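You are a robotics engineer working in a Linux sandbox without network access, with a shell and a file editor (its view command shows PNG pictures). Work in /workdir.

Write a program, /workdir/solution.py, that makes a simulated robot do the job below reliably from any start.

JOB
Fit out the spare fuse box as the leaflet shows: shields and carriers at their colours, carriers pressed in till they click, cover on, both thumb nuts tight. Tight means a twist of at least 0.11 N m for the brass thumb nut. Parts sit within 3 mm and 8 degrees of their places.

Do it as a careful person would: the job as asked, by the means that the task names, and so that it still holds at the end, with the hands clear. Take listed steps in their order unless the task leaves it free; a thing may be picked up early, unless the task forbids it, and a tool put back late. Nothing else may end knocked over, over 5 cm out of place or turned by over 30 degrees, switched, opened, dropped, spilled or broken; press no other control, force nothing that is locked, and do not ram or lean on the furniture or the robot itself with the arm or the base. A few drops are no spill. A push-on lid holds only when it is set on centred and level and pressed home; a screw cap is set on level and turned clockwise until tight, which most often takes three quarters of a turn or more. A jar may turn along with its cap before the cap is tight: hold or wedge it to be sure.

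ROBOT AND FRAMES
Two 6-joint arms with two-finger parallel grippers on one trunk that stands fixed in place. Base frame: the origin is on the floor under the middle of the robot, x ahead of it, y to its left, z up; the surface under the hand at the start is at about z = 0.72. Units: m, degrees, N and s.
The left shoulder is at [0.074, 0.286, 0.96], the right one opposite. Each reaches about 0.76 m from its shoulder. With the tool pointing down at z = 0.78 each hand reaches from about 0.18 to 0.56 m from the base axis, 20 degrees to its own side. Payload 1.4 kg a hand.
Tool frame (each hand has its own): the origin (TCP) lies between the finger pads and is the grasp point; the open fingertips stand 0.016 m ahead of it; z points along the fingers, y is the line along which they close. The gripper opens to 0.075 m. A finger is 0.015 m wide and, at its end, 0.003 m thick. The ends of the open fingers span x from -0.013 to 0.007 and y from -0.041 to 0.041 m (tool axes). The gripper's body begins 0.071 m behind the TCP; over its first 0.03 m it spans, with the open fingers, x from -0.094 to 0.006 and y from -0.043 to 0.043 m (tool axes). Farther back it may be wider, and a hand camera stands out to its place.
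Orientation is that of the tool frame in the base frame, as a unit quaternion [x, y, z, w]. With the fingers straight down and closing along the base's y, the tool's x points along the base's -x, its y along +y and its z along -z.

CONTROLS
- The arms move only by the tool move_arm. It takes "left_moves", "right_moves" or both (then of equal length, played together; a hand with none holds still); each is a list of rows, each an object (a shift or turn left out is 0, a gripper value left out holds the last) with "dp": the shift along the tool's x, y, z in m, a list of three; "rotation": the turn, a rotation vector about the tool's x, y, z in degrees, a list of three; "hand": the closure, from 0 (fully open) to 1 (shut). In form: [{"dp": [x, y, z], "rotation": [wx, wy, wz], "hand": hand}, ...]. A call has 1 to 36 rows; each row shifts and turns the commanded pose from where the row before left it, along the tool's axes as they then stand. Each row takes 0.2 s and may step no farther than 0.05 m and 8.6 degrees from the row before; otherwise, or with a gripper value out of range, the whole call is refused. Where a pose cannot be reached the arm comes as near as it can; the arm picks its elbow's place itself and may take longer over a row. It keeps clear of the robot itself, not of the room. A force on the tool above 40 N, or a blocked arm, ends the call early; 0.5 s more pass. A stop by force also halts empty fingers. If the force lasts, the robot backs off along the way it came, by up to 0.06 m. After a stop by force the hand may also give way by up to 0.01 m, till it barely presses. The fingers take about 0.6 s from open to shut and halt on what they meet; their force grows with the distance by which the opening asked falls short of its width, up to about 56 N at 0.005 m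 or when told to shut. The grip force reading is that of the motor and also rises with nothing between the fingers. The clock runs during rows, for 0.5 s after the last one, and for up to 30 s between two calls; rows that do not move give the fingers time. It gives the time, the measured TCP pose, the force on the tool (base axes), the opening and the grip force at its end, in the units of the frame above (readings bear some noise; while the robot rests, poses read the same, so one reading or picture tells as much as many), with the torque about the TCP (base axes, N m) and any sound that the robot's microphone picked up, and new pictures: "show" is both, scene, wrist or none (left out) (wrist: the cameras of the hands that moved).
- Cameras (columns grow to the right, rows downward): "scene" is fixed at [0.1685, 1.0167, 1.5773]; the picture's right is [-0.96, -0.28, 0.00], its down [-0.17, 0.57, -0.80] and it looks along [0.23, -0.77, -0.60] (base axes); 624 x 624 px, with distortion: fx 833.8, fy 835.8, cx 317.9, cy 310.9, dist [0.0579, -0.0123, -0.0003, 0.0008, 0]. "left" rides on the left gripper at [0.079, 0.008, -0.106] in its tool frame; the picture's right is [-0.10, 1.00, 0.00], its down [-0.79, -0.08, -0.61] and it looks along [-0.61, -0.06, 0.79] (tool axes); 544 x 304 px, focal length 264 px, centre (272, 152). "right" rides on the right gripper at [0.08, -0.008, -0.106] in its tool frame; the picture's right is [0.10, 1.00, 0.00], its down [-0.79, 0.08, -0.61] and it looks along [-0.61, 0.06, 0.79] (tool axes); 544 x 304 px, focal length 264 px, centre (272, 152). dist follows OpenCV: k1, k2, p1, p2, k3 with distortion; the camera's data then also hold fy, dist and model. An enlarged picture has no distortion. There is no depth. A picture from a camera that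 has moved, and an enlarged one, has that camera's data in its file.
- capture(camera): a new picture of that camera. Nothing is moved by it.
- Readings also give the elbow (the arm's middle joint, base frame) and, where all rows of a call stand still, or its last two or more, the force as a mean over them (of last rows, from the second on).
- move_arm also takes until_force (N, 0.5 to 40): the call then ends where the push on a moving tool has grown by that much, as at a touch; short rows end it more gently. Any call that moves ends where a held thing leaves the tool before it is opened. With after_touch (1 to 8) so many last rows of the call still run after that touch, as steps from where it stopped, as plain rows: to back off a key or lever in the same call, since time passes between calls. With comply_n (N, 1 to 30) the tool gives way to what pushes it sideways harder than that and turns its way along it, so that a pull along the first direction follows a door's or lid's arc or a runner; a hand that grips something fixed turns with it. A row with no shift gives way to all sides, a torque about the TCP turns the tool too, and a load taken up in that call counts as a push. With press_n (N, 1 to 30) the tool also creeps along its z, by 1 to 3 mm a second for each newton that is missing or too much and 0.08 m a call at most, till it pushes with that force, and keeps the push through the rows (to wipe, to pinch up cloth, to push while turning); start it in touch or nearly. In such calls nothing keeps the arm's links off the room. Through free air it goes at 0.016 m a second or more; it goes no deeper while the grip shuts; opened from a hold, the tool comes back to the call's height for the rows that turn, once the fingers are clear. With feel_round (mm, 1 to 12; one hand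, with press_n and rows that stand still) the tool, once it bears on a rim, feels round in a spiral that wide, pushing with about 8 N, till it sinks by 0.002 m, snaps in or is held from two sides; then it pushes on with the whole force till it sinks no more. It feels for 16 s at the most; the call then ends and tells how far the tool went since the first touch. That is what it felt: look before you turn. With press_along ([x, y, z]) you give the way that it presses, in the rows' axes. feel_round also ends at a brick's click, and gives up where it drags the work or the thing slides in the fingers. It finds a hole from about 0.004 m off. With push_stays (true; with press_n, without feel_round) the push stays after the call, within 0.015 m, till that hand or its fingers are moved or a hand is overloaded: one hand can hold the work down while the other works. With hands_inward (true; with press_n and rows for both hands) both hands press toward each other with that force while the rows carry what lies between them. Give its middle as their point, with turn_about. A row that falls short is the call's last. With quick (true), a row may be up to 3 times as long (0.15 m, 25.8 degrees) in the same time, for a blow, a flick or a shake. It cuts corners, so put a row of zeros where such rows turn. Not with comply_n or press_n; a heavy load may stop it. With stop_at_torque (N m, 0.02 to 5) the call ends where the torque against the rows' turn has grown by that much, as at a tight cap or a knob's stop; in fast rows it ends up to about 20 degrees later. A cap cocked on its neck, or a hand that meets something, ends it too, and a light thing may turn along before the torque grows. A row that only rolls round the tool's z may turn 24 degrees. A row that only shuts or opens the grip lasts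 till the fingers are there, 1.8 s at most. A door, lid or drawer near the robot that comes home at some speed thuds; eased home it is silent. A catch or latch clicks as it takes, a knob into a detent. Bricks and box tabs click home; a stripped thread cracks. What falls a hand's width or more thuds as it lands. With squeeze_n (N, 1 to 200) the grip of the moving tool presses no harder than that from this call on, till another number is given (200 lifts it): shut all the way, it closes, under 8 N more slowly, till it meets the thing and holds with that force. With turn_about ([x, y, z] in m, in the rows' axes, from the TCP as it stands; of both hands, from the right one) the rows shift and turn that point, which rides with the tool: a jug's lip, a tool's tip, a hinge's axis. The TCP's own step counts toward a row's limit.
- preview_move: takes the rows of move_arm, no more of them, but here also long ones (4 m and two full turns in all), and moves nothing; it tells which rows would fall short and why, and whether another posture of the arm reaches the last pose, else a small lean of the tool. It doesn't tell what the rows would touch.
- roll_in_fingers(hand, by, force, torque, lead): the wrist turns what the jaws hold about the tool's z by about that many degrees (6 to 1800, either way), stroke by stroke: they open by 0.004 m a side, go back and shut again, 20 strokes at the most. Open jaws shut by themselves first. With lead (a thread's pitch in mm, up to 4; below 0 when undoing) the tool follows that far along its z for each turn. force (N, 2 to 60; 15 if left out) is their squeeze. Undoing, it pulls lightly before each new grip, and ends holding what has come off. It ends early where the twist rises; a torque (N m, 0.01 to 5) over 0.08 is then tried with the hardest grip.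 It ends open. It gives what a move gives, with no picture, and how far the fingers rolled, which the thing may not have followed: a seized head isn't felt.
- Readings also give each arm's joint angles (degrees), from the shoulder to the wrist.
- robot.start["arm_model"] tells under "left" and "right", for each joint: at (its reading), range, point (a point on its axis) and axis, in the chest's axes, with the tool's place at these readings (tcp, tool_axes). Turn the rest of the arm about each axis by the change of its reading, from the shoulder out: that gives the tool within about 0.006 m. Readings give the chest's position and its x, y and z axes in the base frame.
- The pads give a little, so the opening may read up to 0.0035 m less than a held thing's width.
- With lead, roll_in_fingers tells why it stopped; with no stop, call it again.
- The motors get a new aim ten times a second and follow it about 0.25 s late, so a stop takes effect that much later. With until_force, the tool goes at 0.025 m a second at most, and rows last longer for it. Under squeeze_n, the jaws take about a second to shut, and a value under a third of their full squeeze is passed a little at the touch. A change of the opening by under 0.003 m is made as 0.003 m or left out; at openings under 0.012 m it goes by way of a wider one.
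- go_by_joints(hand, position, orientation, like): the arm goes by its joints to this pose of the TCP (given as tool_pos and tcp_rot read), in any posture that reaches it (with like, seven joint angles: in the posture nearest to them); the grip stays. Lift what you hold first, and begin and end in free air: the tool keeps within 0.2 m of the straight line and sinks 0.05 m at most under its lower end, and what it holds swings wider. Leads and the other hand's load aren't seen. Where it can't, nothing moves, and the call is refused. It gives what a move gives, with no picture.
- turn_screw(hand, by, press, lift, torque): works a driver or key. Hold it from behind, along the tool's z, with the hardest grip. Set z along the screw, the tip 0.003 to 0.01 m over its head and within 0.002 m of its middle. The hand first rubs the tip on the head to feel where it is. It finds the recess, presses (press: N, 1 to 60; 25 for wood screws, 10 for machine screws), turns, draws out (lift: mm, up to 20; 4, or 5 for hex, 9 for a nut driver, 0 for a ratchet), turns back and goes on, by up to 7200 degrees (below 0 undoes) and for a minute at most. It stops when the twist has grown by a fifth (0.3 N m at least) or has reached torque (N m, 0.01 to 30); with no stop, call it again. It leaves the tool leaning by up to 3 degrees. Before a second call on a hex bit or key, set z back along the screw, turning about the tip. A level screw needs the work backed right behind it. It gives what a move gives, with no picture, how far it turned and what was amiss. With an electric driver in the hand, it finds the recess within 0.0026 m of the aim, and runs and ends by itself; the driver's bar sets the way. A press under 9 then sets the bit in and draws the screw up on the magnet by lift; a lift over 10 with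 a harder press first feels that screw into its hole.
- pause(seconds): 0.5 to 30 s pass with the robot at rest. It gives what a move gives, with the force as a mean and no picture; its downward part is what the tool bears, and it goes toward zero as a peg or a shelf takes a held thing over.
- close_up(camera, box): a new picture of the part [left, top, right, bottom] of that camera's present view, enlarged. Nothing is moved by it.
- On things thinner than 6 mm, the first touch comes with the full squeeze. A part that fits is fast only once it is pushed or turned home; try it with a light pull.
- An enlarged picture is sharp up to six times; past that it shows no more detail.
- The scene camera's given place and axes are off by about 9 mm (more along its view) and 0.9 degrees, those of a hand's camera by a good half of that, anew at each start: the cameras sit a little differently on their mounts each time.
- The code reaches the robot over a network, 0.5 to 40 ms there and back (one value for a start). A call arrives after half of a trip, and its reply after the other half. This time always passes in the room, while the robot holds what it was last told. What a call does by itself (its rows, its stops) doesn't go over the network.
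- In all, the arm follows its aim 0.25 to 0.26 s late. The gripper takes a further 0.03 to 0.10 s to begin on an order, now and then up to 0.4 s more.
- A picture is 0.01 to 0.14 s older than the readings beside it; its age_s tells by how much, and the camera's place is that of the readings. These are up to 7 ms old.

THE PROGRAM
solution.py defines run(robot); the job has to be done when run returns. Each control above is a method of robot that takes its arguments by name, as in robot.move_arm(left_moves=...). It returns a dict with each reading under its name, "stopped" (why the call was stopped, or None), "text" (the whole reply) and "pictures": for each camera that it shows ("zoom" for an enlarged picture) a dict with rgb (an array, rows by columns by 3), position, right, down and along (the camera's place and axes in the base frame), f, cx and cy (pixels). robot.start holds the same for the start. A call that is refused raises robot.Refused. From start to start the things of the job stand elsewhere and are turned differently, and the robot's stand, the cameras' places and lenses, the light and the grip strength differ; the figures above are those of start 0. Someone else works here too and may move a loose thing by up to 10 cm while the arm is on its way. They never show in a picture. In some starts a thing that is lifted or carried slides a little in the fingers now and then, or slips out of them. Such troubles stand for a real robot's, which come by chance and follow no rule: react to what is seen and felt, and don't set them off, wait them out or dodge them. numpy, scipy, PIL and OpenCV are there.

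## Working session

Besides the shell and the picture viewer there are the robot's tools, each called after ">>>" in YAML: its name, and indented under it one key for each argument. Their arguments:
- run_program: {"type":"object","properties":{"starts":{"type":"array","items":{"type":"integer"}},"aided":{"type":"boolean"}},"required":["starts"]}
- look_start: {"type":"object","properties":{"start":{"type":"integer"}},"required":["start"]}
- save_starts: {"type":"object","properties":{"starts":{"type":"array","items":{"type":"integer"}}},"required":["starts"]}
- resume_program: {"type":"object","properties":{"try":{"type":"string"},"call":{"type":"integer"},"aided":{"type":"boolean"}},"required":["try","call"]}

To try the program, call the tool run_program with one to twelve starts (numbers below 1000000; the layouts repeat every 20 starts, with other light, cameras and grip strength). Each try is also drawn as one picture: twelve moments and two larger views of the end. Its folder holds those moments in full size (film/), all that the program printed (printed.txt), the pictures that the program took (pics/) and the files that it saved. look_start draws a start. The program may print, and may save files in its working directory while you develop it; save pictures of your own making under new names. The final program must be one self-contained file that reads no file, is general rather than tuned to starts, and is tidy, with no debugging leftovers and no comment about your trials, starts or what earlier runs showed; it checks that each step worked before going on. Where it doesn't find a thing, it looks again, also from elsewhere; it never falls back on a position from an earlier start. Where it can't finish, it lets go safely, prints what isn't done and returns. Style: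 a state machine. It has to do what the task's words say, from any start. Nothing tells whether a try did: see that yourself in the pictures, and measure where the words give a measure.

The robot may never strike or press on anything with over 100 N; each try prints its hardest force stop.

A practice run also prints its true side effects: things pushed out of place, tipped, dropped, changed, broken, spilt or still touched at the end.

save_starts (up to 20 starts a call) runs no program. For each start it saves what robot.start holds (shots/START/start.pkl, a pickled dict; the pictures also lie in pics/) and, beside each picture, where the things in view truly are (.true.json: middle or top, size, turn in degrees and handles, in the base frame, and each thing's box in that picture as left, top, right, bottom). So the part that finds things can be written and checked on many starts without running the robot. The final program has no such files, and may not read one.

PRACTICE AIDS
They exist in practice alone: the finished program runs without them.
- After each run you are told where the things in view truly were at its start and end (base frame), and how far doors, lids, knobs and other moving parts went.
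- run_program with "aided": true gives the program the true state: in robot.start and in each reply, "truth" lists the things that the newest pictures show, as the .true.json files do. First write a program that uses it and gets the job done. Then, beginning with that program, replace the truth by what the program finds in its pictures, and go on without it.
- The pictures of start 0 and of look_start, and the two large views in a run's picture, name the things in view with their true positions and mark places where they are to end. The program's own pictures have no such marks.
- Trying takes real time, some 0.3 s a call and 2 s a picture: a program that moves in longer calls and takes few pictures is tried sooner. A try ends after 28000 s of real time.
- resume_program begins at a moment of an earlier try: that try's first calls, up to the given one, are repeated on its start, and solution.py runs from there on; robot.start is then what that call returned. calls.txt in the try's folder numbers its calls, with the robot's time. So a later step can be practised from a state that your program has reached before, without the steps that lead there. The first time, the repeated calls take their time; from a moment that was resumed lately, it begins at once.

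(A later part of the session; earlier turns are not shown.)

View /workdir/v/carriers_067.png

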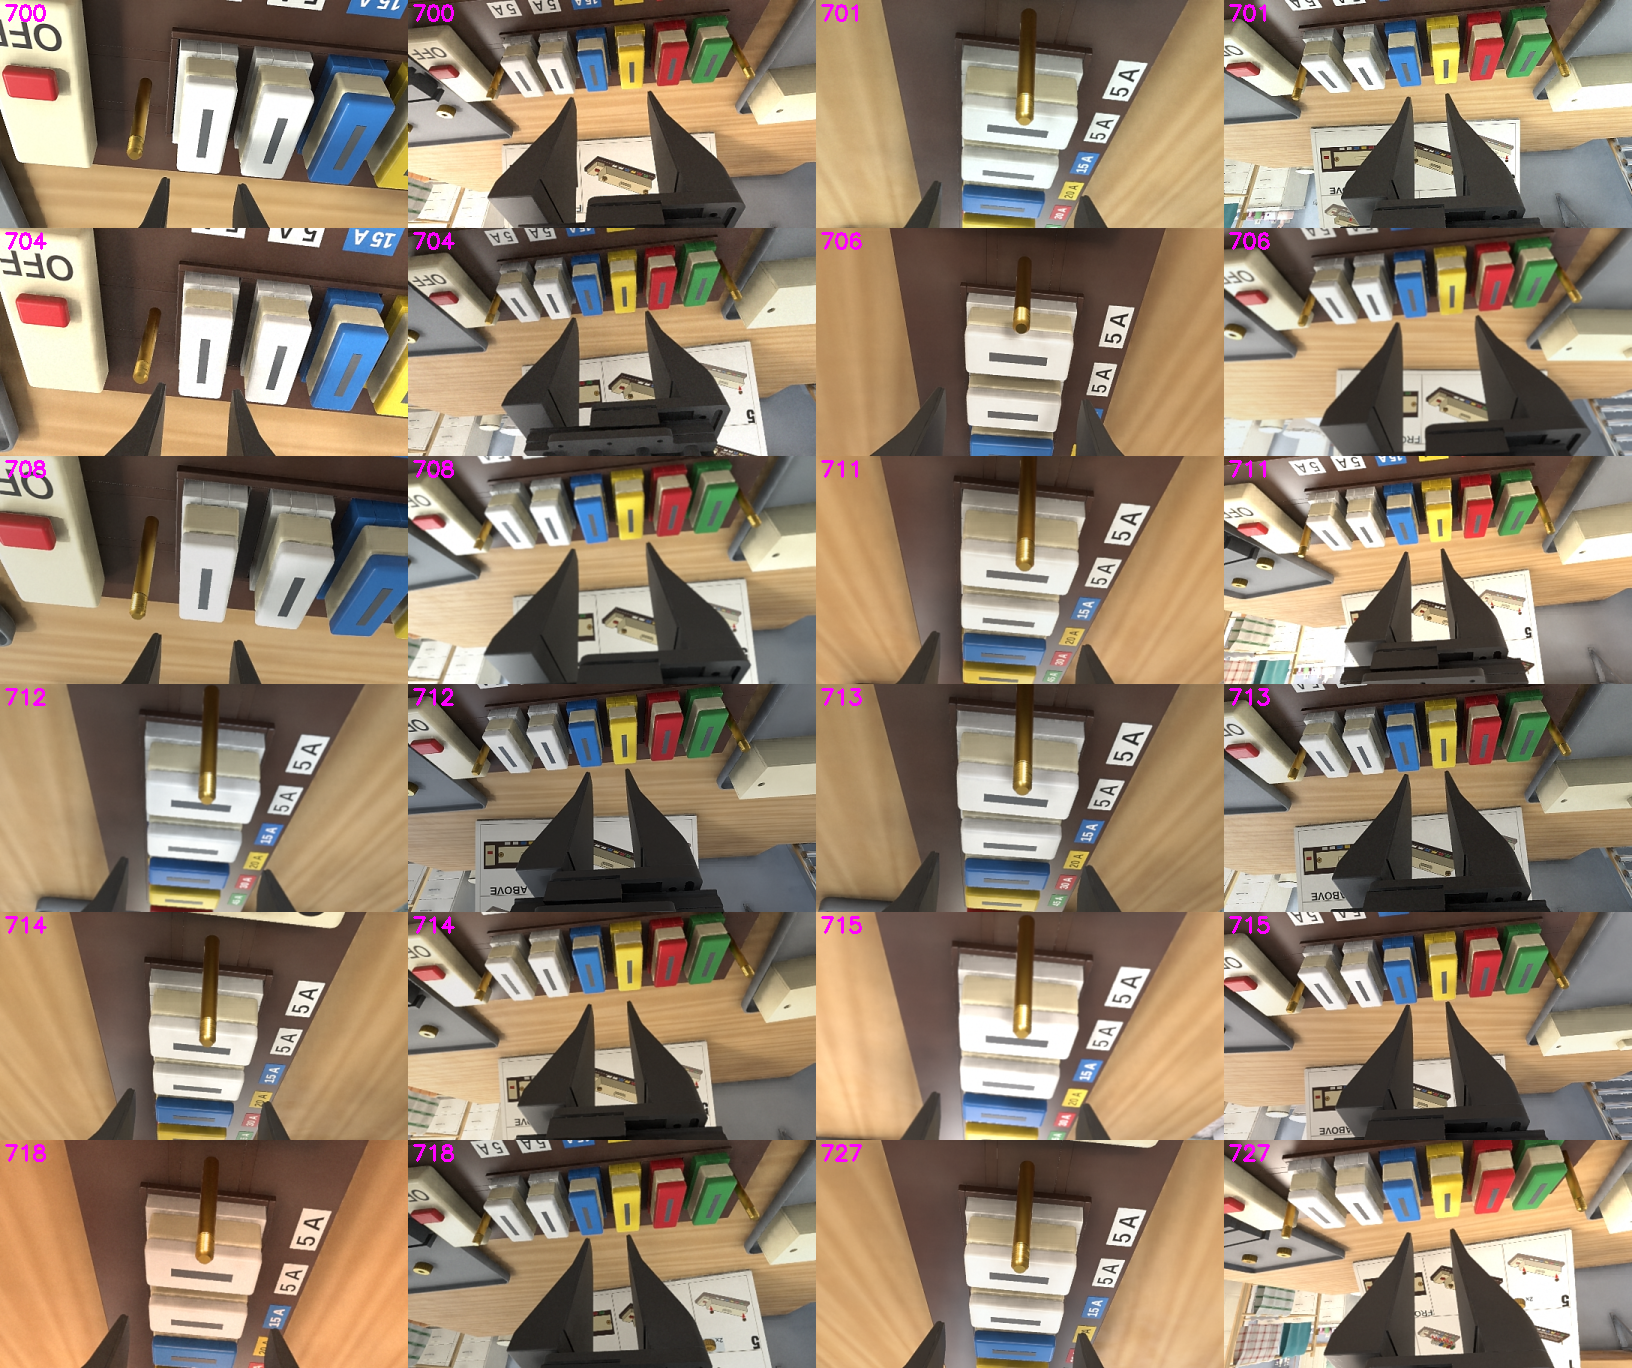

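View /workdir/v/nuts_067.png

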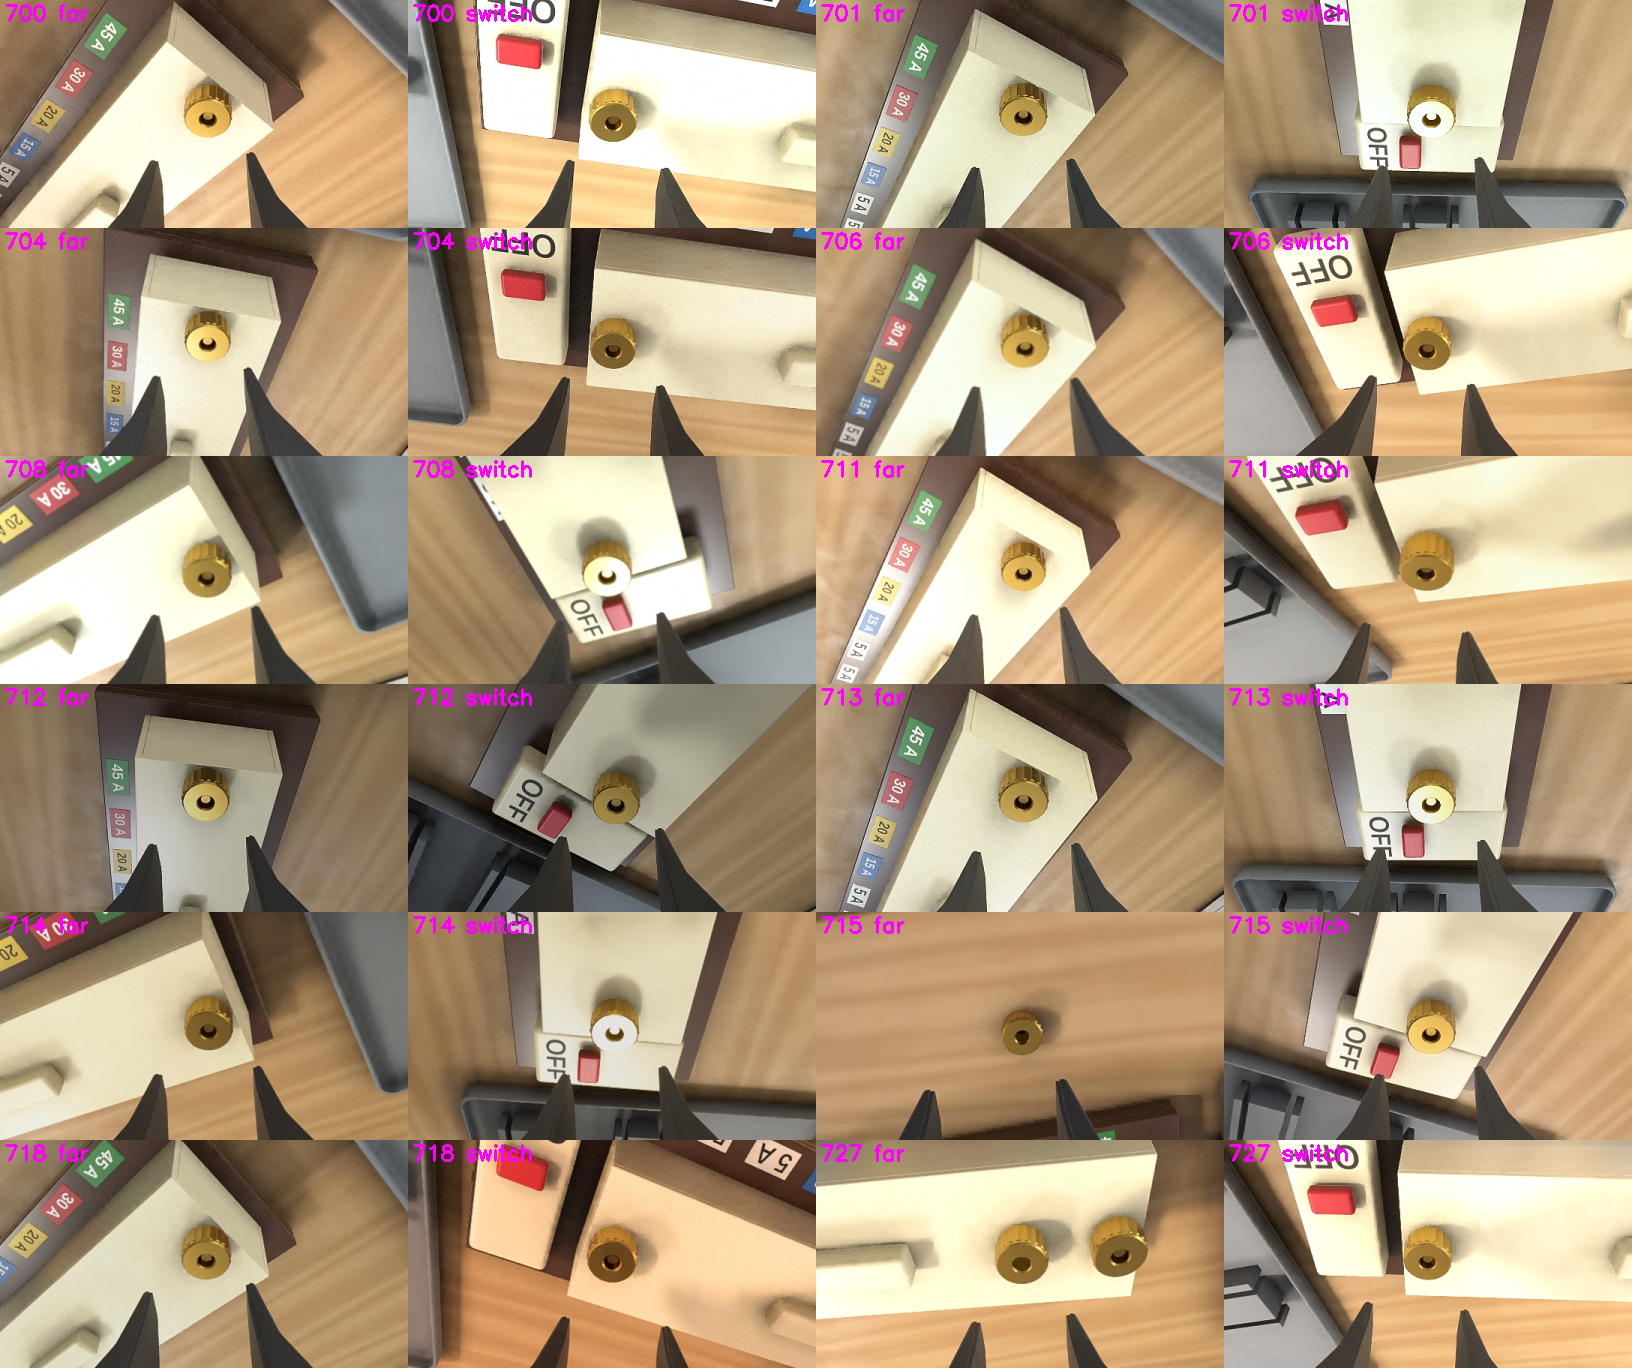

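```bash
cd /workdir && cmp solution.py runs/067_start700/solution.py && echo "solution.py is the file that ran"; cat runs/066_start*/printed.txt runs/067_start*/printed.txt | grep -v "stopped in row" | sed 's/ in way [0-9]//; s/\(white\|red\|green\|blue\|yellow\|cream\|brass\) //' | sort | uniq -c; echo tries with slips: $(grep -l slipped runs/066_start*/printed.txt runs/067_start*/printed.txt | wc -l)
```

```text
solution.py is the file that ran
      1 check: the cover does not sit well
      3 check: the shield does not sit well
      5 fit: the carrier does not go into its shield
      1 pick: the fingers do not get down to the nut
      1 pick: the fingers missed the nut
      3 the carrier has slipped out of the fingers
      4 the nut has slipped out of the fingers
      2 the shield has slipped out of the fingers
tries with slips: 6
```

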